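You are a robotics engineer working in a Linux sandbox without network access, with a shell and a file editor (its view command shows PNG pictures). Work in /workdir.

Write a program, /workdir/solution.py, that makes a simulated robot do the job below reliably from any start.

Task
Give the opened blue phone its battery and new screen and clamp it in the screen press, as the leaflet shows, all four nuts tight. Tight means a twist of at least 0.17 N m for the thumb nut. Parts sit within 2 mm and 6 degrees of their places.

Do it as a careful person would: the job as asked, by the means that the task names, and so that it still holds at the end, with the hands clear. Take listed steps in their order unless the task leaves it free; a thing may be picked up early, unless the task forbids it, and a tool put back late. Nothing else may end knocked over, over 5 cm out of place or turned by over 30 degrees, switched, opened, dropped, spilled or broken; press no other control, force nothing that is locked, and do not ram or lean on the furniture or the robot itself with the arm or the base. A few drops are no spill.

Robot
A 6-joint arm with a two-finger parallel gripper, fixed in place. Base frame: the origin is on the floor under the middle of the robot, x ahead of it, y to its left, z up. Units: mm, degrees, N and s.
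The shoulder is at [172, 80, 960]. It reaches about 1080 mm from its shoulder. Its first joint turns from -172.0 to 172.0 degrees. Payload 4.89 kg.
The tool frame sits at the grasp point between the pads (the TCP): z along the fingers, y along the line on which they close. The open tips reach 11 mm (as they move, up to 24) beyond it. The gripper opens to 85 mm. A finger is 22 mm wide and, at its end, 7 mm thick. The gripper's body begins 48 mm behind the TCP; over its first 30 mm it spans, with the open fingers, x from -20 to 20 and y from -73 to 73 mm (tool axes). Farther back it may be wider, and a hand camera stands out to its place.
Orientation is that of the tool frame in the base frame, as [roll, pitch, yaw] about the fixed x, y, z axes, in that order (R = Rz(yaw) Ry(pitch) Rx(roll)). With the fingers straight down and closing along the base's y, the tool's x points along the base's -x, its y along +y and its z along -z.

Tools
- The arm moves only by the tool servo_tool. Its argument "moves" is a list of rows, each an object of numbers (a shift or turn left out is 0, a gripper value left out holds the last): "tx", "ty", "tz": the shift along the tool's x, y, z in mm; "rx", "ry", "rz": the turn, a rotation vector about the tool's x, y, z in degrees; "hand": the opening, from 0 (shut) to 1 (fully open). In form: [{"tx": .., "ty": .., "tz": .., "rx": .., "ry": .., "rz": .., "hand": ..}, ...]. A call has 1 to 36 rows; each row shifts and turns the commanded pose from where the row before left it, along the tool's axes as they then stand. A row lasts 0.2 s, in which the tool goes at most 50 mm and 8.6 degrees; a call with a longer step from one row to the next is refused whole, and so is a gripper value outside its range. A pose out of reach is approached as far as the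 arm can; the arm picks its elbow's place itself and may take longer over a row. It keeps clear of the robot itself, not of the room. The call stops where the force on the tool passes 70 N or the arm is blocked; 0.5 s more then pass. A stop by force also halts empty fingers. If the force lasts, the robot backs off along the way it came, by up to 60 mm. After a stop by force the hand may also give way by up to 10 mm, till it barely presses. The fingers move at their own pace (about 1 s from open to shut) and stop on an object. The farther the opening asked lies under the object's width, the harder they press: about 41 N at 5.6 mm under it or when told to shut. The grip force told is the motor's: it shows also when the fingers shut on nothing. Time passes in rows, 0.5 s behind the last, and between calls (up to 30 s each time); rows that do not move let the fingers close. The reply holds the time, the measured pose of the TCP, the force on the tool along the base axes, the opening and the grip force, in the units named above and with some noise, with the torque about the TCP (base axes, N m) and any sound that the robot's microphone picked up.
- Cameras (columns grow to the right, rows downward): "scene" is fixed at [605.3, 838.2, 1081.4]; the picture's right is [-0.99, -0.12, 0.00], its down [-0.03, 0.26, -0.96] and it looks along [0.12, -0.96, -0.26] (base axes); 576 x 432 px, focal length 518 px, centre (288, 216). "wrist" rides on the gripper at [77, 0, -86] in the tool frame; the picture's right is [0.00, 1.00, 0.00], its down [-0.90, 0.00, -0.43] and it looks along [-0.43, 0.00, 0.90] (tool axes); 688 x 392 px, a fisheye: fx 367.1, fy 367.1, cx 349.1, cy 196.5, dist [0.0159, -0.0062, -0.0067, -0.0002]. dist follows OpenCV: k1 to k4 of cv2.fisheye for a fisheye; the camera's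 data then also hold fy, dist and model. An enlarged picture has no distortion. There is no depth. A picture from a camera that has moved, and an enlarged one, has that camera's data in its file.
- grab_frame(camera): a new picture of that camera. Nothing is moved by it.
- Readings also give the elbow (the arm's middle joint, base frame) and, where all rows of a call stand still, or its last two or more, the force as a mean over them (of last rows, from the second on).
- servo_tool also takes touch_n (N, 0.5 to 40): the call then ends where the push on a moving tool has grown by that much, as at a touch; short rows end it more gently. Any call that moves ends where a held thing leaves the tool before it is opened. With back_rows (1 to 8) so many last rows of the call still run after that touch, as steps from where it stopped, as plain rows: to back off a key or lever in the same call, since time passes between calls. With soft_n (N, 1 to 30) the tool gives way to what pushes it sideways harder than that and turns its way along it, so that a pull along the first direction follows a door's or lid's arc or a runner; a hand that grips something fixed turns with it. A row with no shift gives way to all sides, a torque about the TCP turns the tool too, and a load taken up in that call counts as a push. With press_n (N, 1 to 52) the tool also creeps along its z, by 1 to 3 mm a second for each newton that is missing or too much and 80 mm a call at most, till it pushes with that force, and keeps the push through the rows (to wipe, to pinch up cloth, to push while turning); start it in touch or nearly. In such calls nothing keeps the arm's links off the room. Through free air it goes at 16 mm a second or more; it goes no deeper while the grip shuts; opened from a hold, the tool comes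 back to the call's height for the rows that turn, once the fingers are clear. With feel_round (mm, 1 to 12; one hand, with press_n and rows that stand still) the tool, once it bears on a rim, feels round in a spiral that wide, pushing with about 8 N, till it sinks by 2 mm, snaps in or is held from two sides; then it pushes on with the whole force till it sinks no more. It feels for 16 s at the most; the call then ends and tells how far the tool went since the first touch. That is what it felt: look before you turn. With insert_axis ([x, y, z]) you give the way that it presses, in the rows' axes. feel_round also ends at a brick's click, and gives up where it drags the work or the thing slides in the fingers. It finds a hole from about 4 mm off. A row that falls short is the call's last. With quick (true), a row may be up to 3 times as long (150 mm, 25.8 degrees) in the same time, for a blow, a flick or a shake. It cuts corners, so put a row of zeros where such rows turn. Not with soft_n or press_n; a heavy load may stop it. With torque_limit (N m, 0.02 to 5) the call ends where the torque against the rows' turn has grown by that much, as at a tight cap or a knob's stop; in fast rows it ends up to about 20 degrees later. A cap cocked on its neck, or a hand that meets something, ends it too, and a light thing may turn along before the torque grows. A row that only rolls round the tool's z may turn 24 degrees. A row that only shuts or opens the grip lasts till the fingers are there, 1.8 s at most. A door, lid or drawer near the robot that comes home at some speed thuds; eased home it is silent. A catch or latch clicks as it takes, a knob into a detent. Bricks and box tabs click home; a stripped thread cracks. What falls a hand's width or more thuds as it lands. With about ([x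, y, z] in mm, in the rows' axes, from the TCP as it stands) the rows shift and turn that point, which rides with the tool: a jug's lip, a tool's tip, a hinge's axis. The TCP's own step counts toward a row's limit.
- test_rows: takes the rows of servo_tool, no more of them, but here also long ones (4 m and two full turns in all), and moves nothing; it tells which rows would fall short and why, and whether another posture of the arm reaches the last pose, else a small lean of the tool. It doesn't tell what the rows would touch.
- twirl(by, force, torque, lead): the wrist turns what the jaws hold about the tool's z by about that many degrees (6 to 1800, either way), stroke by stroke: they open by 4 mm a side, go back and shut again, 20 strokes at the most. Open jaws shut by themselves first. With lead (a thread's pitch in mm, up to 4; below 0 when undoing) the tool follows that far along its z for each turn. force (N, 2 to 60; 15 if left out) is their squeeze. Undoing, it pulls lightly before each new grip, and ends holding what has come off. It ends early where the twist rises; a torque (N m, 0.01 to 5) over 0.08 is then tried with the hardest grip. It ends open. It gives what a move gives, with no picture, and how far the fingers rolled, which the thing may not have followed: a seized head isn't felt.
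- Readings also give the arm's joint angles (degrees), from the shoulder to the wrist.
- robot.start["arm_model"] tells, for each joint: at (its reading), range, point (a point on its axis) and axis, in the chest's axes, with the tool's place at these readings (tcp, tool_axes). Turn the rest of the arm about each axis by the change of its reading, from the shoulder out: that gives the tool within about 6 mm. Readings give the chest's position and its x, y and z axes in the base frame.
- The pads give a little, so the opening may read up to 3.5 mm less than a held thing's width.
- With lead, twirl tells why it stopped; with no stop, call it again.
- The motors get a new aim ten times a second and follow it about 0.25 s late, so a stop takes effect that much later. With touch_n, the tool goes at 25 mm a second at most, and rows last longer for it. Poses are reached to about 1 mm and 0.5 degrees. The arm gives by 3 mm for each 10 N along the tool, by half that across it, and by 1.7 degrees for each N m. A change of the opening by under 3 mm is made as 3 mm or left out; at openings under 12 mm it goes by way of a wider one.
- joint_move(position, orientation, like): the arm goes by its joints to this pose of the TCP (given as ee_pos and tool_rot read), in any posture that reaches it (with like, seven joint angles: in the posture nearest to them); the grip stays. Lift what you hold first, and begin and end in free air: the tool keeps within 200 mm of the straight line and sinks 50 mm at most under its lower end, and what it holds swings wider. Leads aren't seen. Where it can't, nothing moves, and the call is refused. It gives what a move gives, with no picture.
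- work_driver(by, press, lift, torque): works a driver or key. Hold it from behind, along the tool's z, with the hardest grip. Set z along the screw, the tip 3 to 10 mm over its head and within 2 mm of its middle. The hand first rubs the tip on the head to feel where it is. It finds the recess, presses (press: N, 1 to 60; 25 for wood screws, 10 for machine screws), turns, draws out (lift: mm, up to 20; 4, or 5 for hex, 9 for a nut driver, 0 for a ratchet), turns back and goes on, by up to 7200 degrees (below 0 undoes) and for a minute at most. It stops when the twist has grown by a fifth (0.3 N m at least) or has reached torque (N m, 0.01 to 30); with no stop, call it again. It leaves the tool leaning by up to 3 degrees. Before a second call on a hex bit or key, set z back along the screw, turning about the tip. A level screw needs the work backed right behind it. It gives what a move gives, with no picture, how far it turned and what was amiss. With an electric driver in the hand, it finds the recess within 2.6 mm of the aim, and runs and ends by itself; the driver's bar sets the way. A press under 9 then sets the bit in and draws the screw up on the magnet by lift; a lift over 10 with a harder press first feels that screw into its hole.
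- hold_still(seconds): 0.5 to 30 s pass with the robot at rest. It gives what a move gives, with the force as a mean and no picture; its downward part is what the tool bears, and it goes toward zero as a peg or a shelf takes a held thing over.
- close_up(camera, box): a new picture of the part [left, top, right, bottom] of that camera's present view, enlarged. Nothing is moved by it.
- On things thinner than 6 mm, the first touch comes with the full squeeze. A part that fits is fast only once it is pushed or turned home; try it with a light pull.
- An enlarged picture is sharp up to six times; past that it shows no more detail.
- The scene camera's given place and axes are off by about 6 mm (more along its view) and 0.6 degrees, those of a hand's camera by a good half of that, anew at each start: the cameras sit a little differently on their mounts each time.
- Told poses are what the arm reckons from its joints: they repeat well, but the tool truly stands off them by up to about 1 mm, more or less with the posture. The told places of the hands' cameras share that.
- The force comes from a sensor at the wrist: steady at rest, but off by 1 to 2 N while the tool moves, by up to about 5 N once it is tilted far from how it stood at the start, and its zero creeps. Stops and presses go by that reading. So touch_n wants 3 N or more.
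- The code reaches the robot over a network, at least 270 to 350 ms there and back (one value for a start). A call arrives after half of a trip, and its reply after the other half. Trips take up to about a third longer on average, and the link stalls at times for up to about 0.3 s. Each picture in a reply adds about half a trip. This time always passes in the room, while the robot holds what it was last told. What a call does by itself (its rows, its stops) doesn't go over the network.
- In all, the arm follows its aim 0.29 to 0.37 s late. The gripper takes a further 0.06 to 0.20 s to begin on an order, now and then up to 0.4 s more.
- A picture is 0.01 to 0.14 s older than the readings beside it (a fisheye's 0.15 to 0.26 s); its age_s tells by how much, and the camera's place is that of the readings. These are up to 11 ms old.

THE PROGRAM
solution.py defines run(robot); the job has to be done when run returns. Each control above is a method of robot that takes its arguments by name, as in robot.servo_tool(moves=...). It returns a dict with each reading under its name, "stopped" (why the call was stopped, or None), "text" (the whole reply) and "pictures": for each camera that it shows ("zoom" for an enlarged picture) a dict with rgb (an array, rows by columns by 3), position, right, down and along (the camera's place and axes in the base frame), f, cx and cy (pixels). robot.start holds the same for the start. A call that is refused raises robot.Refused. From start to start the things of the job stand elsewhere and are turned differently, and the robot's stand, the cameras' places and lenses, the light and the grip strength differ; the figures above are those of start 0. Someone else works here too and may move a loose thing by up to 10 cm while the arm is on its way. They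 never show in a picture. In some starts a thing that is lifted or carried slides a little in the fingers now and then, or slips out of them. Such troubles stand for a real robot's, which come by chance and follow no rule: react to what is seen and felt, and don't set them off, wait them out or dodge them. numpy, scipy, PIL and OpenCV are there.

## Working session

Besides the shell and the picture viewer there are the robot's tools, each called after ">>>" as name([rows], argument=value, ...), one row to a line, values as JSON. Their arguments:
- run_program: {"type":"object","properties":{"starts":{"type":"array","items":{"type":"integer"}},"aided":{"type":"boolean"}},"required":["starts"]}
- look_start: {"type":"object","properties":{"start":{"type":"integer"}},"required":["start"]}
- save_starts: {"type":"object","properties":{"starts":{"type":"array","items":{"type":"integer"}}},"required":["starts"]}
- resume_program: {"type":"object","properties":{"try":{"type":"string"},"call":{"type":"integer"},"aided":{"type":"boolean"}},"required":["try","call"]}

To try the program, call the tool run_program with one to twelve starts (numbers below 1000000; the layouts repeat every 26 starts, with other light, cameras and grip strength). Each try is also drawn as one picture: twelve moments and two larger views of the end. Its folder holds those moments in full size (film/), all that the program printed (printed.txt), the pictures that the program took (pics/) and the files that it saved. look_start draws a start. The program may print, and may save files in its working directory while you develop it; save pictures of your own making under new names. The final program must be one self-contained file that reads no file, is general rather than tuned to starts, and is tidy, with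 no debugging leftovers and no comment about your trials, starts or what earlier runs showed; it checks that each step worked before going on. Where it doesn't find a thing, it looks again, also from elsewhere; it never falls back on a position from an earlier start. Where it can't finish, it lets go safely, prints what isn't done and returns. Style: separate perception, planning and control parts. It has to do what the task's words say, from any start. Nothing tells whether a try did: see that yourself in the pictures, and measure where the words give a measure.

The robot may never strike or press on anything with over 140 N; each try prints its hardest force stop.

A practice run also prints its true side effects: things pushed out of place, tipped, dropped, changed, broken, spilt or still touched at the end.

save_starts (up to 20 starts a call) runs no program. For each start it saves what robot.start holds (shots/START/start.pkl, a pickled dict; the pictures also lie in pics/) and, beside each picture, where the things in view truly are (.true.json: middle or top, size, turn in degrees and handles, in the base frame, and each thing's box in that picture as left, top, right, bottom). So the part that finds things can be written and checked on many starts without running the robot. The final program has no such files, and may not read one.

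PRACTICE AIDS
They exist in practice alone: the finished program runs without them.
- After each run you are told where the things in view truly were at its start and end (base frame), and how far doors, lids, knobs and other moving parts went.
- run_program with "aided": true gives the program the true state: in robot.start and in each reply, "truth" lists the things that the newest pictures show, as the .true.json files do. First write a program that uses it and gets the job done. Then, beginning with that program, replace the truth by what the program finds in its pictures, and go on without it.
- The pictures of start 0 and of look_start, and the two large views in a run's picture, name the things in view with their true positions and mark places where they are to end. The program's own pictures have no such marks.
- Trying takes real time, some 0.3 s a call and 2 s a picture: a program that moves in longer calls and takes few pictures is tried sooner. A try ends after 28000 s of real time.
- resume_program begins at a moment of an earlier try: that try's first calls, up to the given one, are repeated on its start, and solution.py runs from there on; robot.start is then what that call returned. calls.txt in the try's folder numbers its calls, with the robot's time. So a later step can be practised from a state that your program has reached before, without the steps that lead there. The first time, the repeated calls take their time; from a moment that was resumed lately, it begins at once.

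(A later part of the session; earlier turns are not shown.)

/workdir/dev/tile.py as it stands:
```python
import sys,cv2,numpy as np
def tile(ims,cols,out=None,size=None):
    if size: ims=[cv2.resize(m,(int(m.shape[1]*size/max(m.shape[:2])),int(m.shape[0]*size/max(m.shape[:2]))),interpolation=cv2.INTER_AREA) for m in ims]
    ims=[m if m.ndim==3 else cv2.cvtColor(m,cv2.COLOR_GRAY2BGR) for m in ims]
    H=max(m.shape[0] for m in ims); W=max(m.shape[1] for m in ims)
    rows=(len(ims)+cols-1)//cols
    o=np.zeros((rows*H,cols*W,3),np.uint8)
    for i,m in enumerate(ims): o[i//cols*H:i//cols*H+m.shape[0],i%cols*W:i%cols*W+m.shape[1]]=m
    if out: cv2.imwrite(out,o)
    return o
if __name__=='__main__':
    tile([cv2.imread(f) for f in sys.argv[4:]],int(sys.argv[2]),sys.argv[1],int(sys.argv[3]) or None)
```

```bash
cd /workdir && sed -n 1,12p runs/031_start39/calls.txt | cut -c1-300; echo ...; awk '{print}' runs/031_start39/calls.txt | grep -n -E " (9[01][0-9]|92[0-9])\.[0-9]" | cut -c1-420 | head -50; cat dev/debug.py; cat dev/resume.py; cat dev/mkresume.py
```

```text
1 1.5 s servo_tool
2 3.5 s servo_tool
3 3.9 s grab_frame
4 12.3 s servo_tool
5 12.6 s close_up
6 18.0 s servo_tool
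7 18.5 s close_up
8 25.9 s servo_tool
9 26.1 s close_up
10 30.7 s servo_tool
11 31.0 s close_up
12 33.0 s servo_tool
...
327:327 900.8 s servo_tool
328:328 901.1 s close_up
329:329 908.2 s servo_tool
330:330 911.8 s servo_tool
331:331 912.3 s close_up
332:332 914.6 s servo_tool
333:333 916.4 s servo_tool
334:334 918.3 s servo_tool
335:335 920.2 s servo_tool
336:336 922.7 s servo_tool
337:337 924.5 s servo_tool
338:338 926.5 s servo_tool
339:339 928.7 s servo_tool

import pickle, time
np.set_printoptions(suppress=True, precision=2, linewidth=200)
Pose.__repr__ = lambda s: f"<{s.p[0]:.2f} {s.p[1]:.2f} {s.p[2]:.2f} r {turn_of(s.R)[0]:.1f} {turn_of(s.R)[1]:.1f} yaw {s.yaw:.2f}>"
DBG = dict(n=0, arm=None, fits=[])
def log(*a):
    print(f"[{DBG.get('clock', 0):.0f}s]" if DBG['arm'] else '', *[round(float(x), 2) if isinstance(x, (float, np.floating)) else x for x in a], flush=True)
_init = Arm.__init__
def _arm_init(self, robot): _init(self, robot); DBG['arm'] = self
Arm.__init__ = _arm_init
_look = Eye.look
def _eye_look(self, *a, **k):
    v = _look(self, *a, **k); DBG['n'] += 1; v.n = DBG['n']; v.canvas = v.rgb[:, :, ::-1].copy()
    pickle.dump(dict(jpg=cv2.imencode('.jpg', v.canvas, [1, 97])[1], f=v.f, cx=v.centre[0], cy=v.centre[1], dist=v.dist, tool=(v.tool.p, v.tool.R), mount=(v.mount.p, v.mount.R), opening=v.opening), open(f'v{v.n:03d}.pkl', 'wb'))
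    return v
Eye.look = _eye_look
_fit = fit
def fit(view, kind, pose, others, *a, **k):
    p, q = _fit(view, kind, pose, others, *a, **k)
    if hasattr(view, 'n'):
        col = (255, 0, 255) if kind is BASE else (0, 255, 0) if q > .4 else (0, 0, 255)
        for u in view.project(p(visible_edges(view, kind, p, others)[:, :3])): cv2.circle(view.canvas, tuple(np.rint(u * 16).astype(int)), 14, col, -1, cv2.LINE_AA, 4)
        cv2.putText(view.canvas, str(view.n), (5, 22), 0, .7, (0, 255, 255), 2)
        cv2.imwrite(f'v{view.n:03d}.jpg', view.canvas)
        pickle.dump((view.n, kind.name, (pose.p, pose.R), (others.centres, others.axes, others.halves), a, k, (p.p, p.R), q), open('fits.pkl', 'ab'))
        DBG['last'] = view.n
    return p, q
_log = log
def log(*a): _log(*(((f"v{DBG.get('last')}",) if a[0] == 'see' else ()) + a))
import sys
sys.stdout = open('log.txt', 'w')
_run = run
def run(robot):
    pickle.dump({k: v for k, v in robot.start.items()}, open('start.pkl', 'wb')); t0 = time.time()
    try: _run(robot); DBG['arm'] and log('END real', time.time() - t0, 'cpu', time.process_time(), 'at', time.strftime('%H:%M:%S'))
    except Exception:
        import traceback; traceback.print_exc(file=sys.stdout); sys.stdout.flush(); print('CRASH', traceback.format_exc()[-300:], file=sys.stderr)
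_note = Arm.note
def _arm_note(self, reply):
    r = _note(self, reply); DBG['clock'] = reply.get('clock', 0)
    known = ('clock', 'ee_pos', 'tool_rot', 'contact_force', 'mean force', 'ft_torque', 'grip_width', 'gripper_force', 'joint', 'elbow', 'chest', 'truth', 'fingers rolled', 'strokes')
    extra = [l for l in reply.get('text', '').split('\n') if l.strip() and not l.startswith(known)]
    if extra and DBG['arm']: log('  !', ' | '.join(extra)[:300])
    return r
Arm.note = _arm_note
_jinit = Job.__init__
def _job_init(self, robot): _jinit(self, robot); DBG['job'] = self
Job.__init__ = _job_init
_eview = Eye.view
def _eye_view(self, picture):
    return _eview(self, picture)
class _Spy:
    def __init__(self, robot): self._r = robot
    def __getattr__(self, name):
        a = getattr(self._r, name)
        if name not in ('close_up', 'grab_frame'): return a
        def call(**k):
            r = a(**k); DBG['truth'] = r.get('truth'); return r
        return call
_init2 = Arm.__init__
def _arm_init2(self, robot): _init2(self, _Spy(robot))
Arm.__init__ = _arm_init2
_locate = Lookout.locate
def _lk_locate(self, kind, point, radius, thing=None):
    n0 = DBG['n']; r = _locate(self, kind, point, radius, thing); sc = self.scene
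    T = [t for t in DBG.get('truth') or [] if t['name'] == kind.name]
    best = r[0][2](kind.centre)
    t = min(T, key=lambda t: length(np.array(t['centre']) - best), default=None)
    log(f"  views {n0 + 1}-{DBG['n']} best {r[0][0]:.2f} at", best, round(r[0][2].tilt), 'truth', t and (t['centre'], t['tilt'], f"err {length((np.array(t['centre']) - best)[:2]):.0f}"))
    pickle.dump(dict(views=(n0 + 1, DBG['n']), kind=kind.name, point=point, radius=radius, mat=sc.mat, truth=DBG.get('truth'), guess=thing and (thing.pose.p, thing.pose.R),
                     found=[(s, p.p, p.R) for s, _, p in r], scene=dump_scene(sc, thing)), open(f'loc{n0 + 1:03d}.pkl', 'wb'))
    return r
Lookout.locate = _lk_locate
def dump_scene(sc, thing=None):
    b = lambda B: (B.centres, B.axes, B.halves)
    return dict(things=[(t.kind.name, t.pose.p, t.pose.R, t.fitted, t.score, t.steady, t is thing) for t in sc.things], outline=sc.outline, board=b(sc.board), taken=b(sc.taken), tried=[(p.p, p.R) for p in sc.tried])
_plan_rescue = plan_rescue
def plan_rescue(scene, reach, thing):
    pickle.dump(dump_scene(scene, thing), open(f"plan{DBG['n']:03d}.pkl", 'wb')); t0 = time.process_time()
    r = _plan_rescue(scene, reach, thing); log('  planned', DBG['n'], r is not None, time.process_time() - t0); return r

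import base64
_START = pickle.loads(base64.b64decode(b'gASVGwkAAAAAAAB9lCiMB3N0b3BwZWSUTowEdGV4dJRYYQEAAGNsb2NrOiAwLjAKZWVfcG9zOiBbNDYzLjksIC0zNDkuNCwgOTk3LjddCnRvb2xfcm90OiBbLTE3OS45LCAwLjAsIDE4MC4wXQpjb250YWN0X2ZvcmNlOiBbMC4wLCAwLjAsIDAuMF0KZnRfdG9ycXVlOiBbMC4wLCAwLjAsIDAuMF0KZ3JpcF93aWR0aDogODUuMQpncmlwcGVyX2ZvcmNlOiAwLjAKam9pbnQgYW5nbGVzOiBbLTU1LjQsIDYuOSwgMC4wLCAxMDQuNCwgMTExLjQsIDkwLjAsIC01NS40XQplbGJvdzogWzk1LjEsIC0zNy45LCAxMzgyLjBdCmNoZXN0IHBvc2l0aW9uOiBbLTAuMCwgMC4wLCA5NjAuMF0KY2hlc3QgYXhlczogW1sxLjAsIDAuMCwgMC4wXSwgWzAuMCwgMS4wLCAwLjBdLCBbMC4wLCAwLjAsIDEuMF1dlIwFY2xvY2uURwAAAAAAAAAAjAZlZV9wb3OUXZQoR0B8/mZmZmZmR8B11mZmZmZmR0CPLZmZmZmaZYwIdG9vbF9yb3SUXZQoR8BmfMzMzMzNRwAAAAAAAAAAR0BmgAAAAAAAZYwNY29udGFjdF9mb3JjZZRdlChHAAAAAAAAAABHAAAAAAAAAABHAAAAAAAAAABljAlmdF90b3JxdWWUXZQoRwAAAAAAAAAARwAAAAAAAAAARwAAAAAAAAAAZYwKZ3JpcF93aWR0aJRHQFVGZmZmZmaMDWdyaXBwZXJfZm9yY2WURwAAAAAAAAAAjAxqb2ludCBhbmdsZXOUXZQoR8BLszMzMzMzR0AbmZmZmZmaRwAAAAAAAAAAR0BaGZmZmZmaR0Bb2ZmZmZmaR0BWgAAAAAAAR8BLszMzMzMzZYwFZWxib3eUXZQoR0BXxmZmZmZmR8BC8zMzMzMzR0CVmAAAAAAAZYwOY2hlc3QgcG9zaXRpb26UXZQoR4AAAAAAAAAARwAAAAAAAAAAR0COAAAAAAAAZYwKY2hlc3QgYXhlc5RdlChdlChHP/AAAAAAAABHAAAAAAAAAABHAAAAAAAAAABlXZQoRwAAAAAAAAAARz/wAAAAAAAARwAAAAAAAAAAZV2UKEcAAAAAAAAAAEcAAAAAAAAAAEc/8AAAAAAAAGVljAhwaWN0dXJlc5R9lIwFd3Jpc3SUfZQojAhwb3NpdGlvbpSMFm51bXB5Ll9jb3JlLm11bHRpYXJyYXmUjAxfcmVjb25zdHJ1Y3SUk5SMBW51bXB5lIwHbmRhcnJheZSTlEsAhZRDAWKUh5RSlChLAUsDhZRoIowFZHR5cGWUk5SMAmY4lImIh5RSlChLA4wBPJROTk5K/////0r/////SwB0lGKJQxjNzMzMzDR4QGZmZmZm1nXAmpmZmZnxkECUdJRijAVyaWdodJRoIWgkSwCFlGgmh5RSlChLAUsDhZRoLolDGJLLf0i/fU0/AAAAAAAA8D+Sy39Iv31dv5R0lGKMBGRvd26UaCFoJEsAhZRoJoeUUpQoSwFLA4WUaC6JQxg7cM6I0t7sPy1DHOviNho/uECC4seY2z+UdJRijAVhbG9uZ5RoIWgkSwCFlGgmh5RSlChLAUsDhZRoLolDGLhAguLHmNs//Knx0k1iYL87cM6I0t7sv5R0lGKMAWaUR0B28ZmZmZmajAJjeJRHQHXRmZmZmZqMAmN5lEdAaJAAAAAAAIwCZnmUR0B28ZmZmZmajARkaXN0lGghaCRLAIWUaCaHlFKUKEsBSwSFlGguiUMguY0G8BZIkD8TYcPTK2V5v1OWIY51cXu/LUMc6+I2Kr+UdJRijAVtb2RlbJSMB2Zpc2hleWWUjAVhZ2Vfc5RHP8mZmZmZmZqMA3JnYpRNiAFNsAJLA4eUdXOMCWFybV9tb2RlbJR9lCiMAmF0lF2UKEfAS7MzMzMzM0dAG64UeuFHrkcAAAAAAAAAAEdAWhcKPXCj10dAW9cKPXCj10dAVoCj1wo9cUfAS7Cj1wo9cWWMBXJhbmdllF2UKF2UKEfAZUAAAAAAAEdAZUAAAAAAAGVdlChHwFfAAAAAAABHQFwAAAAAAABlXZQoRwAAAAAAAAAARwAAAAAAAAAAZV2UKEdAAAAAAAAAAEdAZIAAAAAAAGVdlChHwFCAAAAAAABHQHEQAAAAAABlXZQoR8BlQAAAAAAAR0BlQAAAAAAAZV2UKEfAZeAAAAAAAEdAZeAAAAAAAGVljAVwb2ludJRdlChdlChHQE4AAAAAAABHAAAAAAAAAABHAAAAAAAAAABlX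ZQoR0BlszMzMzMzR0BTmZmZmZmaRwAAAAAAAAAAZV2UKEdAZbMzMzMzM0dAU5mZmZmZmkcAAAAAAAAAAGVdlChHQFe5mZmZmZpHwEMZmZmZmZpHQHpeZmZmZmZlXZQoR0By5MzMzMzNR8B1LmZmZmZmR0BxeZmZmZmaZV2UKEdAeWzMzMzMzUfAcKszMzMzM0dAcXmZmZmZmmVdlChHQHz5mZmZmZpHwHXTMzMzMzNHQGZ2ZmZmZmZlZYwEYXhpc5RdlChdlChHAAAAAAAAAABHAAAAAAAAAABHP/AAAAAAAABlXZQoRz/qVtXPqs2fRz/iK2rn1WbPRwAAAAAAAAAAZV2UKEcAAAAAAAAAAEcAAAAAAAAAAEcAAAAAAAAAAGVdlChHP+pW1c+qzZ9HP+IraufVZs9HAAAAAAAAAABlXZQoR7/qVtXPqs2fR7/iK2rn1WbPRwAAAAAAAAAAZV2UKEe/4itq59Vmz0c/6lbVz6rNn0e/U6kqMFUyYWVdlChHP0OpKjBVMmFHv1IFvAGjbi9Hv/AAAAAAAABlZYwGc2xpZGVzlF2UKImJiYmJiYlljAN0Y3CUXZQoR0B8+zMzMzMzR8B11MzMzMzNR0BC2ZmZmZmaZYwJdG9vbF9heGVzlF2UKF2UKEe/8AAAAAAAAEc/Ojbi6xxDLUe/Q6kqMFUyYWVdlChHPzo24uscQy1HP/AAAAAAAABHv1IFvAGjbi9lXZQoRz9DqSowVTJhR79SBbwBo24vR7/wAAAAAAAAZWV1dS4='))
_START['pictures']['wrist']['rgb'] = np.zeros(_START['pictures']['wrist']['rgb'], np.uint8)
_Spy.start = _START
def _ready(self):
    self.arm.note(self.arm.robot._r.start); self.arm.aim = self.arm.pose
    d, mount = pickle.loads(base64.b64decode(b'gASV9hAAAAAAAAB9lCiMBnRoaW5nc5RdlCgojApwcmVzcyBiYXNllIwWbnVtcHkuX2NvcmUubXVsdGlhcnJheZSMDF9yZWNvbnN0cnVjdJSTlIwFbnVtcHmUjAduZGFycmF5lJOUSwCFlEMBYpSHlFKUKEsBSwOFlGgHjAVkdHlwZZSTlIwCZjiUiYiHlFKUKEsDjAE8lE5OTkr/////Sv////9LAHSUYolDGCtYvGZrS4lAxh30WX1VW8DZ5oNQ4KmHQJR0lGJoBmgJSwCFlGgLh5RSlChLAUsDSwOGlGgTiUNIEviCdbqBuj/RQSP799PvPwAAAAAAAAAAy0Ej+/fT778S+IJ1uoG6PwAAAAAAAAAAAAAAAAAAAAAAAAAAAAAAAPv//////+8/lHSUYohHP/AAAAAAAACJiXSUKIwIZW5kIHN0b3CUaAZoCUsAhZRoC4eUUpQoSwFLA4WUaBOJQxiF6yJ1HCGHQK537ICTH13AzOaDUOCZiECUdJRiaAZoCUsAhZRoC4eUUpQoSwFLA0sDhpRoE4lDSAuI/DL8zu8/7/fmrVr2u78AAAAAAAAAAAr45q1a9rs/lIf8MvzO7z8AAAAAAAAAAAAAAAAAAAAAAAAAAAAAAACL///////vP5R0lGKIaASMBnNjYWxhcpSTlGgQjAJmOJSJiIeUUpQoSwNoFE5OTkr/////Sv////9LAHSUYkMIZmZmFnsi8D+UhpRSlImJdJQoaB9oBmgJSwCFlGgLh5RSlChLAUsDhZRoE4lDGLgid9P6dotAAKvavsp6WcDN5oNQ4JmIQJR0lGJoBmgJSwCFlGgLh5RSlChLAUsDSwOGlGgTiUNI69pszuTR778vS6t4VB+7PwAAAAAAAAAASUureFQfu7912mzO5NHvvwAAAAAAAAAAAAAAAAAAAAAAAAAAAAAAAJP//////+8/lHSUYohoLWgwQwjNzMxseabvP5SGlFKUiYl0lCiMCXRoaWNrIHBhZJRoBmgJSwCFlGgLh5RSlChLAUsDhZRoE4lDGJS95NpLTIlAIgjQwr1gW8Db5oNQ4OmHQJR0lGJoBmgJSwCFlGgLh5RSlChLAUsDSwOGlGgTiUNIAzeGFzqruj8mfcZPbdPvPwAAAAAAAAAAuHzGT23T778nN4YXOqu6PwAAAAAAAAAAAAAAAAAAAAAAAAAAAAAAAKP//////+8/lHSUYohoLWgwQwhmZmamg2jzP5SGlFKUiYl0lCiMDG9wZW5lZCBwaG9uZZRoBmgJSwCFlGgLh5RSlChLAUsDhZRoE4lDGK6vzU6OSolAq2NJszRtW8DV5oNQ4CmIQJR0lGJoBmgJSwCFlGgLh5RSlChLAUs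DSwOGlGgTiUNI6F6uWjPquT9s3+MP69XvPwAAAAAAAAAAH9/jD+vV778FX65aM+q5PwAAAAAAAAAAAAAAAAAAAAAAAAAAAAAAAMH//////+8/lHSUYohoLWgwQwgAAACghkrrP5SGlFKUiYl0lCiMDGZsYXQgYmF0dGVyeZRoBmgJSwCFlGgLh5RSlChLAUsDhZRoE4lDGLRTnQ7T+ohA9TYbfbWpW8DV5oNQ4BmIQJR0lGJoBmgJSwCFlGgLh5RSlChLAUsDSwOGlGgTiUNIPfkbeGdUuD9iZq+Q69rvPwAAAAAAAAAAFGavkOva779d+Rt4Z1S4PwAAAAAAAAAAAAAAAAAAAAAAAAAAAAAAAMH//////+8/lHSUYohoLWgwQwhmZmZS10PyP5SGlFKUiYl0lCiMCm5ldyBzY3JlZW6UaAZoCUsAhZRoC4eUUpQoSwFLA4WUaBOJQxjTVFJYmKCJQKNCnujejTxAEmaMN7M8h0CUdJRiaAZoCUsAhZRoC4eUUpQoSwFLA0sDhpRoE4lDSObzDwGgZWo/v/6uRvL/7z9qzgskQvJaPyXNU6fl/+8/UoDQl1JYar8+0GnhYX9vvx38gcQ8dG+/Ze2uAiMmWz8Ds3up7f/vv5R0lGKJaC1oMEMIFK5HQQCP8T+UhpRSlImIdJQojAljbGFtcCBiYXKUaAZoCUsAhZRoC4eUUpQoSwFLA4WUaBOJQxj1Ira+mFuFQPHuO9ZUom/A2wOwrRaLh0CUdJRiaAZoCUsAhZRoC4eUUpQoSwFLA0sDhpRoE4lDSMnts3HS+qq/eALeV570778AAAAAAAAAAHcC3lee9O8/yu2zcdL6qr8AAAAAAAAAAAAAAAAAAAAAAAAAAAAAAAAAAAAAAADwP5R0lGKJaC1oMEMIAAAAIOxz8D+UhpRSlIiJdJQoaIpoBmgJSwCFlGgLh5RSlChLAUsDhZRoE4lDGAZJ/a3wzYpAH8aoHv10d8DbA7CtFouHQJR0lGJoBmgJSwCFlGgLh5RSlChLAUsDSwOGlGgTiUNI+shHSc7I7z9TCl7cwaq9vwAAAAAAAAAAUwpe3MGqvT/6yEdJzsjvPwAAAAAAAAAAAAAAAAAAAAAAAAAAAAAAAAAAAAAAAPA/lHSUYoloLWgwQwgAAADAJvPvP5SGlFKUiIl0lCiMC3ByZXNzIHBsYXRllGgGaAlLAIWUaAuHlFKUKEsBSwOFlGgTiUMYcoI8m3J7i0DE/aAsmy1rQNsDsK0We4dAlHSUYmgGaAlLAIWUaAuHlFKUKEsBSwNLA4aUaBOJQ0jgismPTfLavyR0DRF+Bu2/AAAAAAAAAAAldA0RfgbtP+CKyY9N8tq/AAAAAAAAAAAAAAAAAAAAAAAAAAAAAAAAAAAAAAAA8D+UdJRiiWgtaDBDCAAAACDKHe8/lIaUUpSIiXSUKIwJdGh1bWIgbnV0lGgGaAlLAIWUaAuHlFKUKEsBSwOFlGgTiUMYEx7RmUGTgkBm49SK7aJvwNsDsK0Wq4dAlHSUYmgGaAlLAIWUaAuHlFKUKEsBSwNLA4aUaBOJQ0gAAAAAAADwPwAAAAAAAAAAAAAAAAAAAAAAAAAAAAAAAAAAAAAAAPA/AAAAAAAAAAAAAAAAAAAAAAAAAAAAAAAAAAAAAAAA8D+UdJRiiWgtaDBDCAAAAACEHe8/lIaUUpSIiXSUKGi8aAZoCUsAhZRoC4eUUpQoSwFLA4WUaBOJQxiyYFTEPc2HQHvQhWp4VXTA2wOwrRarh0CUdJRiaAZoCUsAhZRoC4eUUpQoSwFLA0sDhpRoE4lDSAAAAAAAAPA/AAAAAAAAAAAAAAAAAAAAAAAAAAAAAAAAAAAAAAAA8D8AAAAAAAAAAAAAAAAAAAAAAAAAAAAAAAAAAAAAAADwP5R0lGKJaC1oMEMIAAAAoNb+7j+UhpRSlIiJdJQoaLxoBmgJSwCFlGgLh5RSlChLAUsDhZRoE4lDGCN4f255Yo1ANiIu6rGEdMDbA7CtFquHQJR0lGJoBmgJSwCFlGgLh5RSlChLAUsDSwOGlGgTiUNIAAAAAAAA8D8AAAAAAAAAAAAAAAAAAAAAAAAAAAAAAAAAAAAAAADwPwAAAAAAAAAAAAAAAAAAAAAAAAAAAAAAAAAAAAAAAPA/lHSUYoloLWgwQwgAAADAo3HuP5SGlFKUiIl0lChovGgGaAlLAIWUaAuHlFKUKEsBSwOFlGgTiUMYITt2WbtmhEBoahiqz/8kQNsDsK0Wq4dAlHSUYmgGaAlLAIWUaAuHlFKUKEsBSwNLA4aUaBOJQ0gAAAAAAADwPwAAAAAAAAAAAAAAAAAAAAAAAAAAAAAAAAAAAAAAAPA/AAAAAAAAAAAAAAAAAAAAAAAAAAAAAAAAAAAAAAA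A8D+UdJRiiWgtaDBDCAAAAABrse0/lIaUUpSIiXSUKIwHdG9wIHBhZJRoBmgJSwCFlGgLh5RSlChLAUsDhZRoE4lDGJgKNTDs4YJAPvE1WnolWMDbA7CtFnuHQJR0lGJoBmgJSwCFlGgLh5RSlChLAUsDSwOGlGgTiUNI+MDQpf0s4b8N0thw+P/qvwAAAAAAAAAADdLYcPj/6j/4wNCl/SzhvwAAAAAAAAAAAAAAAAAAAAAAAAAAAAAAAAAAAAAAAPA/lHSUYoloLWgwQwiJiIgsQa3sP5SGlFKUiIl0lGWMB291dGxpbmWUaAZoCUsAhZRoC4eUUpQoSwFLDksBSwKHlGgQjAJmNJSJiIeUUpQoSwNoFE5OTkr/////Sv////9LAHSUYolDcD/jbURTyKHD479sRJzcWEPWq2ZEh8KGQ2i/GESK/E9Dv0oQRNywBUMPTQZEnRvSwrDeGERuTMXDeTEtREyv2cMbeTBEyEbbw5JKM0TqpNzDzS9WRObx18MPKVpETQfXwyXjbURwYabDP+NtRPRgpsOUdJRijAVib2FyZJRoBmgJSwCFlGgLh5RSlChLAUsDSwOGlGgTiUNI+6LutA3qg0AGLaj/42NhQEFqFhR9TYdAL66BEzLLg0CxzMTAV1RZQNsDsK0Wa4dAnwD/LwgRhEAW8rz+9FtnQNsDsK0Wa4dAlHSUYmgGaAlLAIWUaAuHlFKUKEsBSwNLA0sDh5RoE4lD2MQX6QpS/Lm/WXAZ+6/V7z8AAAAAAAAAAFlwGfuv1e+/xBfpClL8ub8AAAAAAAAAAAAAAAAAAAAAAAAAAAAAAAAAAAAAAADwP8QX6QpS/Lm/WXAZ+6/V7z8AAAAAAAAAAFlwGfuv1e+/xBfpClL8ub8AAAAAAAAAAAAAAAAAAAAAAAAAAAAAAAAAAAAAAADwP8QX6QpS/Lm/WXAZ+6/V7z8AAAAAAAAAAFlwGfuv1e+/xBfpClL8ub8AAAAAAAAAAAAAAAAAAAAAAAAAAAAAAAAAAAAAAADwP5R0lGJoBmgJSwCFlGgLh5RSlChLAUsDSwOGlGgTiUNIAAAAAACAU0AAAAAAAEBSQGZmZmZmZgJAAAAAAAAAMUAAAAAAAIBGQAAAAAAAABhAAAAAAAAAJkAAAAAAAAA3QAAAAAAAABhAlHSUYoeUjAV0YWtlbpRoBmgJSwCFlGgLh5RSlChLAUsASwOGlGgTiUMAlHSUYmgGaAlLAIWUaAuHlFKUKEsBSwBLA0sDh5RoE4lqMgEAAHSUYmgGaAlLAIWUaAuHlFKUKEsBSwBLA4aUaBOJajIBAAB0lGKHlIwFdHJpZWSUXZQoaAZoCUsAhZRoC4eUUpQoSwFLA4WUaBOJQxjm+DsvlyqIQOKOsFpRnDbAs7vgKBkPiECUdJRiaAZoCUsAhZRoC4eUUpQoSwFLA0sDhpRoE4lDSP7//////9+/qkxY6Hq26z8AAAAAAAAAAKpMWOh6tus//v//////3z8AAAAAAAAAAAAAAAAAAAAAAAAAAAAAAAD////////vv5R0lGKGlGgGaAlLAIWUaAuHlFKUKEsBSwOFlGgTiUMYx/XyK+u0iECJTOu4bXsTwD9ZwhZc34dAlHSUYmgGaAlLAIWUaAuHlFKUKEsBSwNLA4aUaBOJQ0hdJFd1j+LvPwskyW0Dr7U/9GaMbHJeNT+/90z1Da+1P7/otvl/4u+/KA485Adsb78efIFsa9n7O0iSfv4KiW8/mCAUdvD/77+UdJRihpRldWgGaAlLAIWUaAuHlFKUKEsBSwOFlGgQjAJmOJSJiIeUUpQoSwNoFE5OTkr/////Sv////9LAHSUYolDGGFQzfIcRFRA4WGneMEo9r+hDiOuR5lWwJR0lGJoBmgJSwCFlGgLh5RSlChLAUsDSwOGlGphAQAAiUNI9YKA47Krcb8vEDc79ubsv05Tu500eNu/WbwJ68z/7z/s9jv4i0FZv9dqGRfr4Xu/Cj6ZXCZ5dj9aDCnxg3jbv0qrhQrW5uw/lHSUYoaUhpQu'))
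    K = {k.name: k for k in [BASE] + [s.kind for s in LEAFLET]}
    things = [Thing(K[n], Pose(p, R), f, s, st) for n, p, R, f, s, st, _ in d['things']]
    sc = Scene(things[0].pose); sc.things = things; sc.base = things[0]; sc.outline = d['outline']; sc.board = Boxes(*d['board']); sc.taken = Boxes(*d['taken'])
    self.lookout.scene = sc; self.lookout.eye.mount = Pose(*mount); self.last_seen = sc.base.pose.p
    for step in LEAFLET:
        c = [t for t in sc.fitted if t.kind is step.kind and t not in self.done.values()]
        c = [t for t in c if length(t.pose.p - sc.seat(step).p) < 6]
        if c: self.done[step] = c[0]
    del LEAFLET[len(self.done) + MORE:]
Job.get_ready = _ready
Hands.tighten = lambda self: [1]
MORE = 1
# usage: mkresume.py RUN planNNN  -> dev/resume.py (overrides get_ready with the saved scene)
import sys,pickle,base64
run,name=sys.argv[1:3]
d=pickle.load(open(f'/workdir/runs/{run}/{name}.pkl','rb')); d=d.get('scene',d)
v=pickle.load(open(f'/workdir/runs/{run}/v{int(name[-3:]):03d}.pkl','rb'))
st=pickle.load(open(f'/workdir/runs/{run}/start.pkl','rb')); st['pictures']={'wrist':dict(st['pictures']['wrist'],rgb=st['pictures']['wrist']['rgb'].shape)}; st.pop('truth',None)
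open('/workdir/dev/resume.py','w').write(f'''
import base64
_START = pickle.loads(base64.b64decode({base64.b64encode(pickle.dumps(st))!r}))
_START['pictures']['wrist']['rgb'] = np.zeros(_START['pictures']['wrist']['rgb'], np.uint8)
_Spy.start = _START
def _ready(self):
    self.arm.note(self.arm.robot._r.start); self.arm.aim = self.arm.pose
    d, mount = pickle.loads(base64.b64decode({base64.b64encode(pickle.dumps((d,v['mount'])))!r}))
    K = {{k.name: k for k in [BASE] + [s.kind for s in LEAFLET]}}
    things = [Thing(K[n], Pose(p, R), f, s, st) for n, p, R, f, s, st, _ in d['things']]
    sc = Scene(things[0].pose); sc.things = things; sc.base = things[0]; sc.outline = d['outline']; sc.board = Boxes(*d['board']); sc.taken = Boxes(*d['taken'])
    self.lookout.scene = sc; self.lookout.eye.mount = Pose(*mount); self.last_seen = sc.base.pose.p
    for step in LEAFLET:
        c = [t for t in sc.fitted if t.kind is step.kind and t not in self.done.values()]
        c = [t for t in c if length(t.pose.p - sc.seat(step).p) < 6]
        if c: self.done[step] = c[0]
    del LEAFLET[len(self.done) + MORE:]
Job.get_ready = _ready
Hands.tighten = lambda self: [1]
MORE = 1
''')
```

```bash
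cd /workdir && cat src/7a_lookout.py | sed -n 1,240p; ls runs/031_start39/ | grep -E "plan|loc" | tr '\n' ' '
```

```text
# ======================================================================================
# The job
# ======================================================================================

SEEN = 0.45         # the share of a part's edges that must be found for it to count as seen
POSSIBLE, LIKELY, SURE = 0.4, 0.65, 0.7     # resemblances
ATTEMPTS = 20       # for each step
MISHAPS = Trouble, ValueError, cv2.error     # the last two come from pictures that cannot be made sense of
LOOKOUT = 1080.0    # the height from which the bench is first looked for
BENCH_HEIGHTS = range(690, 830, 22)


class Lookout:
    """Finds the press and the parts, and keeps the scene up to date."""

    def __init__(self, arm):
        self.arm, self.reach, self.eye = arm, arm.reach, Eye(arm)
        self.scene = None
        self.doubts = []        # sightings that a closer look did not bear out
        self.twists = itertools.cycle((0, 20, -20, 10, -10))      # so that a second look differs from the first

    def look_down(self, radius, azimuth, z, points=None):
        self.arm.travel(hand_pose(self.reach.point(radius, azimuth, z), azimuth), z, FULL_OPENING)
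        return self.eye.look(points)

    def find_base(self):
        """The press base, and the view in which it was found."""
        for radius, azimuth in itertools.product((620, 740, 500), (0, -35, 35, -70, 70)):
            view = self.look_down(radius, azimuth, LOOKOUT)
            sightings = [s for z in BENCH_HEIGHTS for s in sightings_of(view, BASE, z, 1, NOTHING, (5, 5, 15, 0, 0, 3))]
            score, pose = max(sightings, key=lambda sighting: sighting[0], default=(0, None))
            log("base", score, pose)
            if score > 0.55:
                return pose, view
        raise Trouble("the press was not found")

    def get_bearings(self):
        """Find the base, look at it from several sides and touch it, to learn where the camera sits on the hand."""
        base, far_view = self.find_base()
        _, azimuth = self.reach.polar(base.p)
        views = []
        for spin, lean, back in ((0, -20, 70), (-110, 0, 20), (110, 0, 20), (0, 0, 0)):
            spot = base.p + UP * 150 - heading(azimuth) * back
            self.arm.travel(hand_pose(spot, azimuth + spin, (0, lean, 0)), spot[2], FULL_OPENING)
            views.append(self.eye.look(BASE.solid.grown(12).at(base).corners()))
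        self.arm.jaws(45)
        fingers = self.eye.look(self.arm.pose(finger_edges(self.arm.opening)[:, :3]), 25)
        base, mount, quality = calibrate(views + [far_view], fingers, *rough_mount(views, base), 5.0)
        log("calibrated", base, quality, mount.p)
        if quality < 0.65:
            raise Trouble("the views of the press do not agree")
        rise = self.feel_surface(base.p, azimuth) - base.p[2]
        log("touched", rise)
        if abs(rise) < 6:
            base, mount, quality = calibrate(views + [far_view], fingers, base.raised(rise), mount.moved(-UP * rise), 0)
            log("calibrated", base, quality, mount.p)
        self.eye.mount, self.scene = mount, Scene(base)

    def feel_surface(self, point, spin):
        """The height at which the shut fingertips meet a surface that is expected at the point."""
        end = self.reach.within(hand_pose(point + UP * tip_reach(0), spin), 8.0)
        self.arm.jaws(0)
        self.arm.move(end.raised(14))
        self.arm.feel_along([end.raised(-8)], 4)
        log("touch", self.arm.pose.p - end.p, self.arm.force)
        height = tips_of(self.arm.pose, 0)
        self.arm.move(end.raised(110))
        return height

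    def see(self, thing, view, sigma, spans=None, kind=None):
        pose, quality = fit(view, kind or thing.kind, thing.pose, self.scene.solids(thing), sigma, spans)
        log("see", thing.kind.name, pose, quality, (thing.pose.inv() @ pose))
        return pose, quality

    def see_base(self, view):
        for span, needed in ((3, 0.55), (14, SEEN)):
            pose, quality = self.see(self.scene.base, view, (2, 2, 0.2, 0, 0, 1), (span, span, 0, 0, 0, span / 2))
            if quality >= needed:
                return self.scene.move_base(pose)
        raise Trouble("the base is not where it was")

    def see_held(self, view, thing, grasp):
        """Measure how the part sits in the fingers; it may be askew, or have slid or swung between the pads."""
        kind, expected = thing.kind.squeezed(view.opening), view.tool @ grasp.tool.inv()
        closing = np.abs(grasp.tool.R[:, 1]) > 0.7
        steady = np.r_[np.where(closing, 0.3, [2, 2, 0.3]), np.where(closing, 1, 0.3)], None
        askew = steady[0] + [0, 0, 0, 0, 0, 2], np.r_[np.where(closing, 1, [4, 4, 0]), 0, 0, 5 + abs(grasp.skew)]
        slid = (np.r_[np.where(closing, 0.3, 3), np.where(closing, 5, 0.3)],
                np.r_[np.where(closing, 0, [12, 12, 6]), np.where(closing, 10, 0)])
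        pose, quality = expected, -1.0
        for swing, freedom in ((0, steady), (0, askew), (0, slid), (-18, slid), (18, slid)):
            if quality < (0.6 if swing else 0.8) * kind.clarity:
                thing.pose = expected.nudged(np.r_[0, 0, 0, closing * swing])
                trial = self.see(thing, view, *freedom, kind)
                if trial[1] > quality + (0.15 if swing else 0.08):
                    pose, quality = trial
        thing.pose, grasp.tool = pose, pose.inv() @ view.tool
        if quality < 0.3:
            raise Trouble(f"it is unclear how the {kind.name} sits in the fingers")

    def hover_over(self, point, points=None):
        radius, azimuth = self.reach.polar(point)
        z = max(self.scene.top() + 35, point[2] + 105 + 0.8 * max(0.0, radius - 900))
        return self.look_down(radius + 10, azimuth, z, points)

    def see_press(self):
        view = self.hover_over(self.scene.base.pose.p, self.scene.base.solid.corners())
        self.see_base(view)
        return view

    def views_of(self, point, radius, spins):
        """Enlarged views from several sides of a point's surroundings, the hand staying over the work area."""
        scene, spot = self.scene, np.r_[point[:2], max(self.scene.mat + 160, self.scene.top() + 35)]
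        while scene.inside(spot) < -30:
            spot[:2] += 0.05 * (scene.base.pose.p - spot)[:2]
        azimuth = self.reach.polar(spot)[1] + next(self.twists)
        for spin in spins:
            self.arm.travel(hand_pose(spot, azimuth + spin), spot[2], FULL_OPENING)
            yield self.eye.look(ring(radius, 0)[:, :3] + point)

    def locate(self, kind, point, radius, thing=None):
        """Sightings, the surest first, of a part that lies anyhow near the point; more views are taken in doubt."""
        scene, views = self.scene, []
        point = np.r_[point[:2], scene.mat + 20]
        known = [other for other in scene.things if other is not thing and other.score > SURE]
        others = sum((other.solid for other in known), scene.board)
        decoys = sum((other.solid for other in known if other in scene.loose(kind)),
                     LABEL.at(scene.base.pose) if kind is NUT else NOTHING)
        for spins, trust in (((110, 0, -110), 0.12), ((-135, -55, 55), 0.2)):
            views += self.views_of(point, min(135, radius + length(kind.halves) + 10), spins)
            sightings = Stereo(views, kind, point, scene.mat, others, decoys).sightings(radius, thing and thing.pose)
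            log("located", kind.name, point, radius, [(round(float(s), 2), p, round(p.tilt)) for s, p in sightings[:2]])
            if not LIKELY - 0.1 < sightings[0][0] + trust <= SURE:
                break
        return [(score + trust, kind, pose) for score, pose in sightings]

    def confirm(self, thing):
        """Look from close by whether a part still stands as it did, and measure its place."""
        kind = thing.kind
        view = self.hover_over(thing.pose.p, thing.solid.grown(14).corners())
        others = sum((other.solid for other in self.scene.fitted), NOTHING)
        pose, quality = self.see(thing, view, (3, 3, 0.3, 0, 0, 3), (10, 10, 0, 0, 0, 8))
        if kind is SCREEN:
            turned = fit(view, kind, pose @ Pose.flat(0, 0, 0, 180), others)
            pose, quality = max((pose, quality), turned, key=lambda option: option[1])
        free, free_quality = fit(view, kind, pose, others, (3, 3, 5, 6, 6, 3))
        log("free", pose.inv() @ free, free_quality, resemblance(view, kind, pose, quality, others))
        if quality >= 0.8 * kind.clarity and abs(free.p[2] - pose.p[2]) < 2.7 and free_quality < quality + 0.12:
            thing.pose = pose
            return True
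        return False

    def inspect(self, thing):
        """Measure how a loose part lies; from several sides, unless it stands as it was laid out."""
        if thing.steady and self.confirm(thing):
            return
        siblings = [other for other in self.scene.things if other is not thing and other.score > SURE]
        for radius in (110,) if thing.steady else (35, 110):
            found = sort_out(self.locate(thing.kind, thing.middle, radius, thing), {thing.kind: 1}, siblings)
            if found and found[0][0] > SURE:
                thing.steady = False
                thing.score, _, thing.pose = found[0]
                return
        self.doubts.append((thing.kind, thing.middle))
        self.scene.things.remove(thing)
        raise Trouble(f"the {thing.kind.name} is not where it was")

    def survey(self, wide=False):
        """Sightings from high above of the parts that have yet to go in, as far as they stand upright on the mat."""
        scene = self.scene
        radius, azimuth = self.reach.polar(scene.base.pose.p)
        far = float(np.clip(radius - 80, 660, 740))
        places = ([(far, 36), (far + 50, 8), (far + 50, -12), (far, -40), (480, -25), (480, 20)] if wide else
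                  [(far, 18), (far, -2), (far, -22), (590, -15), (590, 15)])
        views = [self.look_down(radius, azimuth + swing, scene.mat + 320) for radius, swing in places]
        score, base = max((s for view in views for s in sightings_of(view, BASE, scene.base.pose.p[2], 1, NOTHING)),
                          key=lambda sighting: sighting[0], default=(0, None))
        if score > 0.6 and length(base.p - scene.base.pose.p) > 6:
            scene.move_base(base)
        fitted = sum((thing.solid for thing in scene.fitted), NOTHING)
        return [(score, kind, pose) for view in views for kind, count in scene.wanted().items()
                for score, pose in sightings_of(view, kind, scene.mat + kind.perch + kind.height, count + 2, fitted)]

    def find_parts(self):
        """Find the parts as they are laid out, and look from more places while some are in doubt."""
        scene, sightings = self.scene, []
        for wide in (False, True):
            sightings += self.survey(wide)
            found = sort_out(sightings, scene.wanted(), scene.fitted)
            log("stock", [(k.name, round(float(s), 2), p.p.round()) for s, k, p in found])
            if sum(score > SURE for score, _, _ in found) == len(LEAFLET):
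                break
        scene.lay_out([Thing(kind, pose, score=score, steady=True) for score, kind, pose in found if score > 0.5])

    def searches(self, kind, last_seen):
        """Lists of sightings from ever more places."""
        yield self.survey()
        yield self.locate(kind, last_seen, 110)
        for thing in self.scene.loose(kind):
            if thing.score <= SURE and length((thing.middle - last_seen)[:2]) > 90:
                yield self.locate(kind, thing.middle, 110)
        yield self.survey(wide=True)
        for point in search_grid(self.scene, last_seen):
            yield self.locate(kind, point, 110)

    def take_stock(self, kind, last_seen):
        """Find the loose parts anew, and keep looking from elsewhere while one of this kind is missing."""
        scene, wanted = self.scene, self.scene.wanted()
        sightings = [(LIKELY, thing.kind, thing.pose) for thing in scene.things if not thing.fitted]
        for search in self.searches(kind, last_seen):
            for score, k, pose in search:
                score -= 0.15 * sum(k is doubted and length(pose(k.centre) - p) < 15 for doubted, p in self.doubts)
                if score > POSSIBLE and scene.inside(pose.p) > -130:
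                    sightings.append((score, k, pose))
            scene.restock([Thing(k, pose, score=score) for score, k, pose in sort_out(sightings, wanted, scene.fitted)])
            log("stock", [(t.kind.name, round(float(t.score), 2), t.pose.p.round()) for t in scene.things if not t.fitted])
            if sum(thing.score > SURE for thing in scene.loose(kind)) == wanted[kind]:
                return

    def settle_seat(self, view, thing, step):
        """Whether a part's measured pose is that of its seat; if so, measure it finely as lying flat there."""
        if not self.scene.sits(step, thing.pose):
            return False
        thing.pose = self.scene.nearest_seat(step, thing.pose)
        thing.pose, _ = self.see(thing, view, (1, 1, 0, 0, 0, 1))
        return True

    def is_seated(self, thing, step):
        """Look whether a part that has just been let go sits in its place."""
        view = self.eye.look(self.scene.base.solid.corners())
        self.see_base(view)
        thing.pose = self.scene.nearest_seat(step, thing.pose)
        thing.pose, quality = self.see(thing, view, (1, 1, 1.5, 1, 1, 1))
        log("placed", thing.kind.name, self.scene.nearest_seat(step, thing.pose).inv() @ thing.pose, quality)
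        return quality >= 0.75 * thing.kind.clarity and self.settle_seat(view, thing, step)
loc020.pkl loc023.pkl loc042.pkl loc048.pkl loc059.pkl loc073.pkl loc078.pkl loc081.pkl loc095.pkl loc098.pkl loc126.pkl loc140.pkl loc149.pkl loc154.pkl loc168.pkl loc171.pkl loc180.pkl loc185.pkl loc194.pkl loc199.pkl loc207.pkl loc210.pkl loc218.pkl loc221.pkl loc246.pkl loc262.pkl loc273.pkl loc281.pkl loc306.pkl loc319.pkl loc334.pkl plan022.pkl plan050.pkl plan080.pkl plan170.pkl plan201.pkl plan212.pkl 
```

View /workdir/runs/031_start39/v109.jpg

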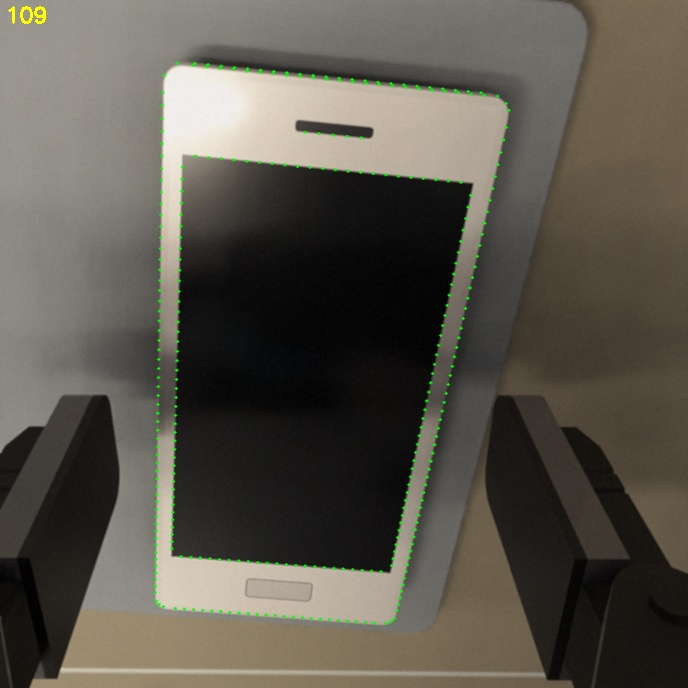

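```bash
cd /workdir && cat dev/plantest.py; cat dev/lab.py; cat dev/digest.py; grep -c "not between" runs/0{24,25,26,27,28,29,30,31}_*/log.txt 2>/dev/null | grep -v ":0"
```

```text
import sys,json,pickle,time,os; os.chdir('/tmp'); out=sys.stdout; sys.path.insert(0,'/workdir')
exec(open('/workdir/dev/lab.py').read())
for s in map(int,sys.argv[1:] or range(26)):
    t0=time.time(); st=pickle.load(open(f'/workdir/shots/{s}/start.pkl','rb')); reach=Reach(st); T={}
    for c in('scene','wrist'):
        for t in json.load(open(f'/workdir/shots/{s}/pics/000_{c}.true.json'))['things']: T[(t['name'],tuple(t['centre']))]=t
    sc=Scene(true_pose([t for t in T.values() if t['name']=='press base'][0]))
    sc.lay_out([Thing(KINDS[t["name"]],true_pose(t)) for t in T.values() if t['name'] in KINDS and t['name']!='press base'])
    o=[]
    for step in LEAFLET:
        if not sc.loose(step.kind): o.append('?'); continue
        th=min(sc.loose(step.kind),key=lambda t:reach.polar(t.pose.p)[0]); d=step.kind.name.split()[-1][:4]
        if step.ledge is not None and not any(t.kind is PHONE and t.fitted for t in sc.things): continue
        for i in range(4):
            if w:=plan_fitting(sc,reach,th,step):
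                g=w[0]; room=roomiest(g,th.pose,sc.solids(th))[1]; l=spin_and_lean(g.tool)[1][1]
                if room<2.4 or l or g.width==70 or g.bite!=step.kind.bite: d+=f'(room {room:.1f} w{g.width:.0f} l{l:.0f} b{g.bite})'
                th.pose,th.fitted=w[1],True; break
            if w:=plan_parking(sc,reach,th,step): d+=f' P{spin_and_lean(w[0].tool)[1][1]:.0f}w{w[0].width:.0f}'; th.pose=w[1]
            elif w:=plan_hooking(sc,reach,th): d+=f' H{spin_and_lean(w[0][0])[1][1]:.0f}'; th.pose=w[1]
            else: d+=' NONE'; break
        if len(d)>4: o.append(d)
    print(s,f'{time.time()-t0:.0f}s',' | '.join(o),flush=True)
import sys,json,pickle,time,os,glob; os.chdir('/tmp'); _out=sys.stdout; sys.path.insert(0,'/workdir/dev')
exec(compile(''.join(open(f).read() for f in sorted(glob.glob('/workdir/src/[0-9]*.py'))),'all','exec'))
exec(open('/workdir/dev/aided.py').read().split('def aided_stock')[0])
from tile import tile
np.set_printoptions(suppress=True, precision=2, linewidth=200)
Pose.__repr__ = lambda s: f"<{s.p[0]:.2f} {s.p[1]:.2f} {s.p[2]:.2f} r {turn_of(s.R)[0]:.1f} {turn_of(s.R)[1]:.1f} yaw {s.yaw:.2f}>"
def log(*a): pass
def load_view(run,n):
    d=pickle.load(open(f'/workdir/runs/{run}/v{n:03d}.pkl','rb'))
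    return View(dict(rgb=cv2.imdecode(d['jpg'],1)[:,:,::-1],f=d['f'],cx=d['cx'],cy=d['cy'],dist=d['dist']),Pose(*d['tool']),d['opening'],Pose(*d['mount']))
def load_fits(run):
    f=open(f'/workdir/runs/{run}/fits.pkl','rb'); o=[]
    while True:
        try: n,k,p,b,a,kw,r,q=pickle.load(f); o.append((n,KINDS[k],Pose(*p),Boxes(*b),a,kw,Pose(*r),q))
        except EOFError: return o
def load_survey(f):
    d=pickle.load(open(f,'rb')); v=View(d['pic'],Pose(*d['tool']),d['opening'],Pose(*d['mount'])); v.truth=d['truth']; v.base=Pose(*d['base']) if 'base' in d else None; return v
def draw(view,items,scale=1):
    c=cv2.resize(view.rgb[:,:,::-1].copy(),None,fx=scale,fy=scale)
    for kind,p,col in items:
        for u in view.project(p(visible_edges(view,kind,p,NOTHING)[:,:3])): cv2.circle(c,tuple(np.rint(((u+.5)*scale-.5)*16).astype(int)),12,col,-1,cv2.LINE_AA,4)
    return c
def load_drop(f):
    d=pickle.load(open(f,'rb')); d['name']=f.split('start')[-1].replace('/drop',':')[:-4]
    d['views']=[View(dict(rgb=cv2.imdecode(v['jpg'],1)[:,:,::-1],f=v['f'],cx=v['cx'],cy=v['cy'],dist=v['dist']),Pose(*v['tool']),v['opening'],Pose(*v['mount'])) for v in d['views']]
    d['k']=KINDS[d['kind']]; d['things']=[Thing(KINDS[n],Pose(p,R),f) for n,p,R,f in d['things']]
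    seen=[]
    for t in d['truth']:
        if t['name']==d['kind'] and not any(t['centre']==u['centre'] for u in seen): seen.append(t)
    d['true']=sorted(seen,key=lambda t:length(np.array(t['centre'][:2])-d['spot'][:2]))
    return d
DROPS=sorted(glob.glob('/workdir/runs/025_start*/drop*.pkl'))
def crop(view,point,half,items=(),size=260):
    u=view.project(np.array([point],float))[0]; s=view.f/length(view.camera.p-point)*half; k=size/(2*s)
    c=cv2.warpAffine(view.rgb[:,:,::-1].copy(),np.array([[k,0,size/2-k*u[0]],[0,k,size/2-k*u[1]]]),(size,size),flags=cv2.INTER_CUBIC)
    for kind,p,col in items:
        for w in view.project(p(visible_edges(view,kind,p,NOTHING)[:,:3])): cv2.circle(c,tuple(np.rint(((w-u)*k+size/2)*16).astype(int)),12,col,-1,cv2.LINE_AA,4)
    return c
def load_scene(run, d):
    if not isinstance(d, dict): d=pickle.load(open(f'/workdir/runs/{run}/{d}.pkl','rb'))
    things=[Thing(KINDS[n],Pose(p,R),f,s,st) for n,p,R,f,s,st,_ in d['things']]
    sc=Scene(things[0].pose); sc.things=things; sc.base=things[0]; sc.outline=d['outline']; sc.board=Boxes(*d['board']); sc.taken=Boxes(*d['taken']); sc.tried=[Pose(*p) for p in d['tried']]
    th=next((t for t,x in zip(things,d['things']) if x[-1]),None)
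    return sc,Reach(pickle.load(open(f'/workdir/runs/{run}/start.pkl','rb'))),th
import sys,glob,re
for d in sorted(glob.glob(f'/workdir/runs/{sys.argv[1]}_start*'),key=lambda d:int(d.split('start')[-1])):
    L=open(d+'/log.txt').read().split('\n'); print('==',d.split('/')[-1])
    pat=re.compile(sys.argv[2]); n=0
    for l in L:
        if pat.search(l):
            print(re.sub(r'<[-\d. ]+r [-\d. ]+yaw [-\d.]+> (?=[\d.]+ <)','',l)[:170]); n+=1
            if n>=int(sys.argv[3] if len(sys.argv)>3 else 30): break
runs/024_start44/log.txt:5
runs/026_start6/log.txt:2
runs/029_start65/log.txt:1
runs/031_start30/log.txt:1
runs/031_start39/log.txt:5
runs/031_start51/log.txt:2
```

```bash
cd /workdir && sed -i "s|if room<2.4 or l or g.width==70 or g.bite!=step.kind.bite: d+=f'(room {room:.1f} w{g.width:.0f} l{l:.0f} b{g.bite})'|if room<2.4 or l or g.width==70 or g.bite!=step.kind.bite or g.skew: d+=f'(room {room:.1f} w{g.width:.0f} l{l:.0f} b{g.bite} SKEW{g.skew:.1f})'|" dev/plantest.py && nproc && (for r in "0 1 2 3 4 5 6" "7 8 9 10 11 12 13" "14 15 16 17 18 19" "20 21 22 23 24 25"; do python dev/plantest.py $r > /tmp/pt_${r%% *}.txt & done; wait; cat /tmp/pt_0.txt /tmp/pt_7.txt /tmp/pt_14.txt /tmp/pt_20.txt); grep -B4 "not between" runs/029_start65/log.txt | cut -c1-200; ls -d runs/*_start{13,39,65}
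```

```text
2
0 1s 
1 1s 
2 2s stop P32w70 | bar P0w16
3 1s 
4 1s 
5 1s bar P-12w16
6 6s bar H-16 P-8w16 | bar H48 P24w16 | nut P-4w24
7 1s 
8 2s bar H20 P-8w16
9 5s stop P-12w16 | plat P0w58 | nut P-4w24
10 4s stop P-8w70 | nut P-4w24
11 5s stop P36w70 | pad P-4w58 | plat P0w58 | nut P-4w24 | nut P20w24
12 3s phon P-4w58 | plat P-8w58 | nut P-12w24 | nut P16w24
13 3s phon(room 4.0 w58 l0 b6 SKEW2.2) | batt(room 4.0 w36 l0 b2.8 SKEW-3.3) | scre(room 4.0 w54 l0 b2.0 SKEW5.4) | plat P-12w58 | nut P-4w24 | nut P-12w24
14 7s bar H40 P-24w16 | nut P-4w24 | nut P-12w24
15 6s stop P-8w70 | plat P-8w58 | nut P-12w24 | nut P20w24
16 3s bar P20w16 | nut P-4w24
17 1s 
18 3s stop(room 4.0 w70 l0 b16 SKEW0.0) | stop P36w16 | plat P-8w58 | nut P-12w24 | nut P16w24
19 0s stop P20w16
20 3s nut P-8w24
21 5s stop P20w16 | nut P-12w24 | nut P-12w24
22 3s stop P-4w16 | stop P24w70 | pad(room 1.2 w58 l0 b6 SKEW0.0) | plat P-8w58 | bar P-4w16
23 2s stop P-8w16 | nut P24w24
24 1s stop P-8w16 | pad(room -1.0 w58 l0 b6 SKEW0.0) | bar P-4w16
25 1s bar P16w16
[487s] free <-0.02 0.05 -0.32 r 0.2 -0.3 yaw -0.00> 0.98 1.08
[487s] plan fit new screen (-89.99999999999999, array([0., 0., 0.])) [ 0.    0.   17.96] 8 0
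[498s] v59 see new screen <660.52 49.90 757.20 r -0.0 -0.0 yaw -95.24> 0.92 <0.34 0.25 0.01 r 0.0 0.0 yaw 0.03>
[505s] gripped 48.3 0.9 [-1.1  0.4  3.4]
[505s] TROUBLE Trouble('the new screen is not between the fingers')
runs/018_start13
runs/029_start65
runs/030_start65
runs/031_start39
```

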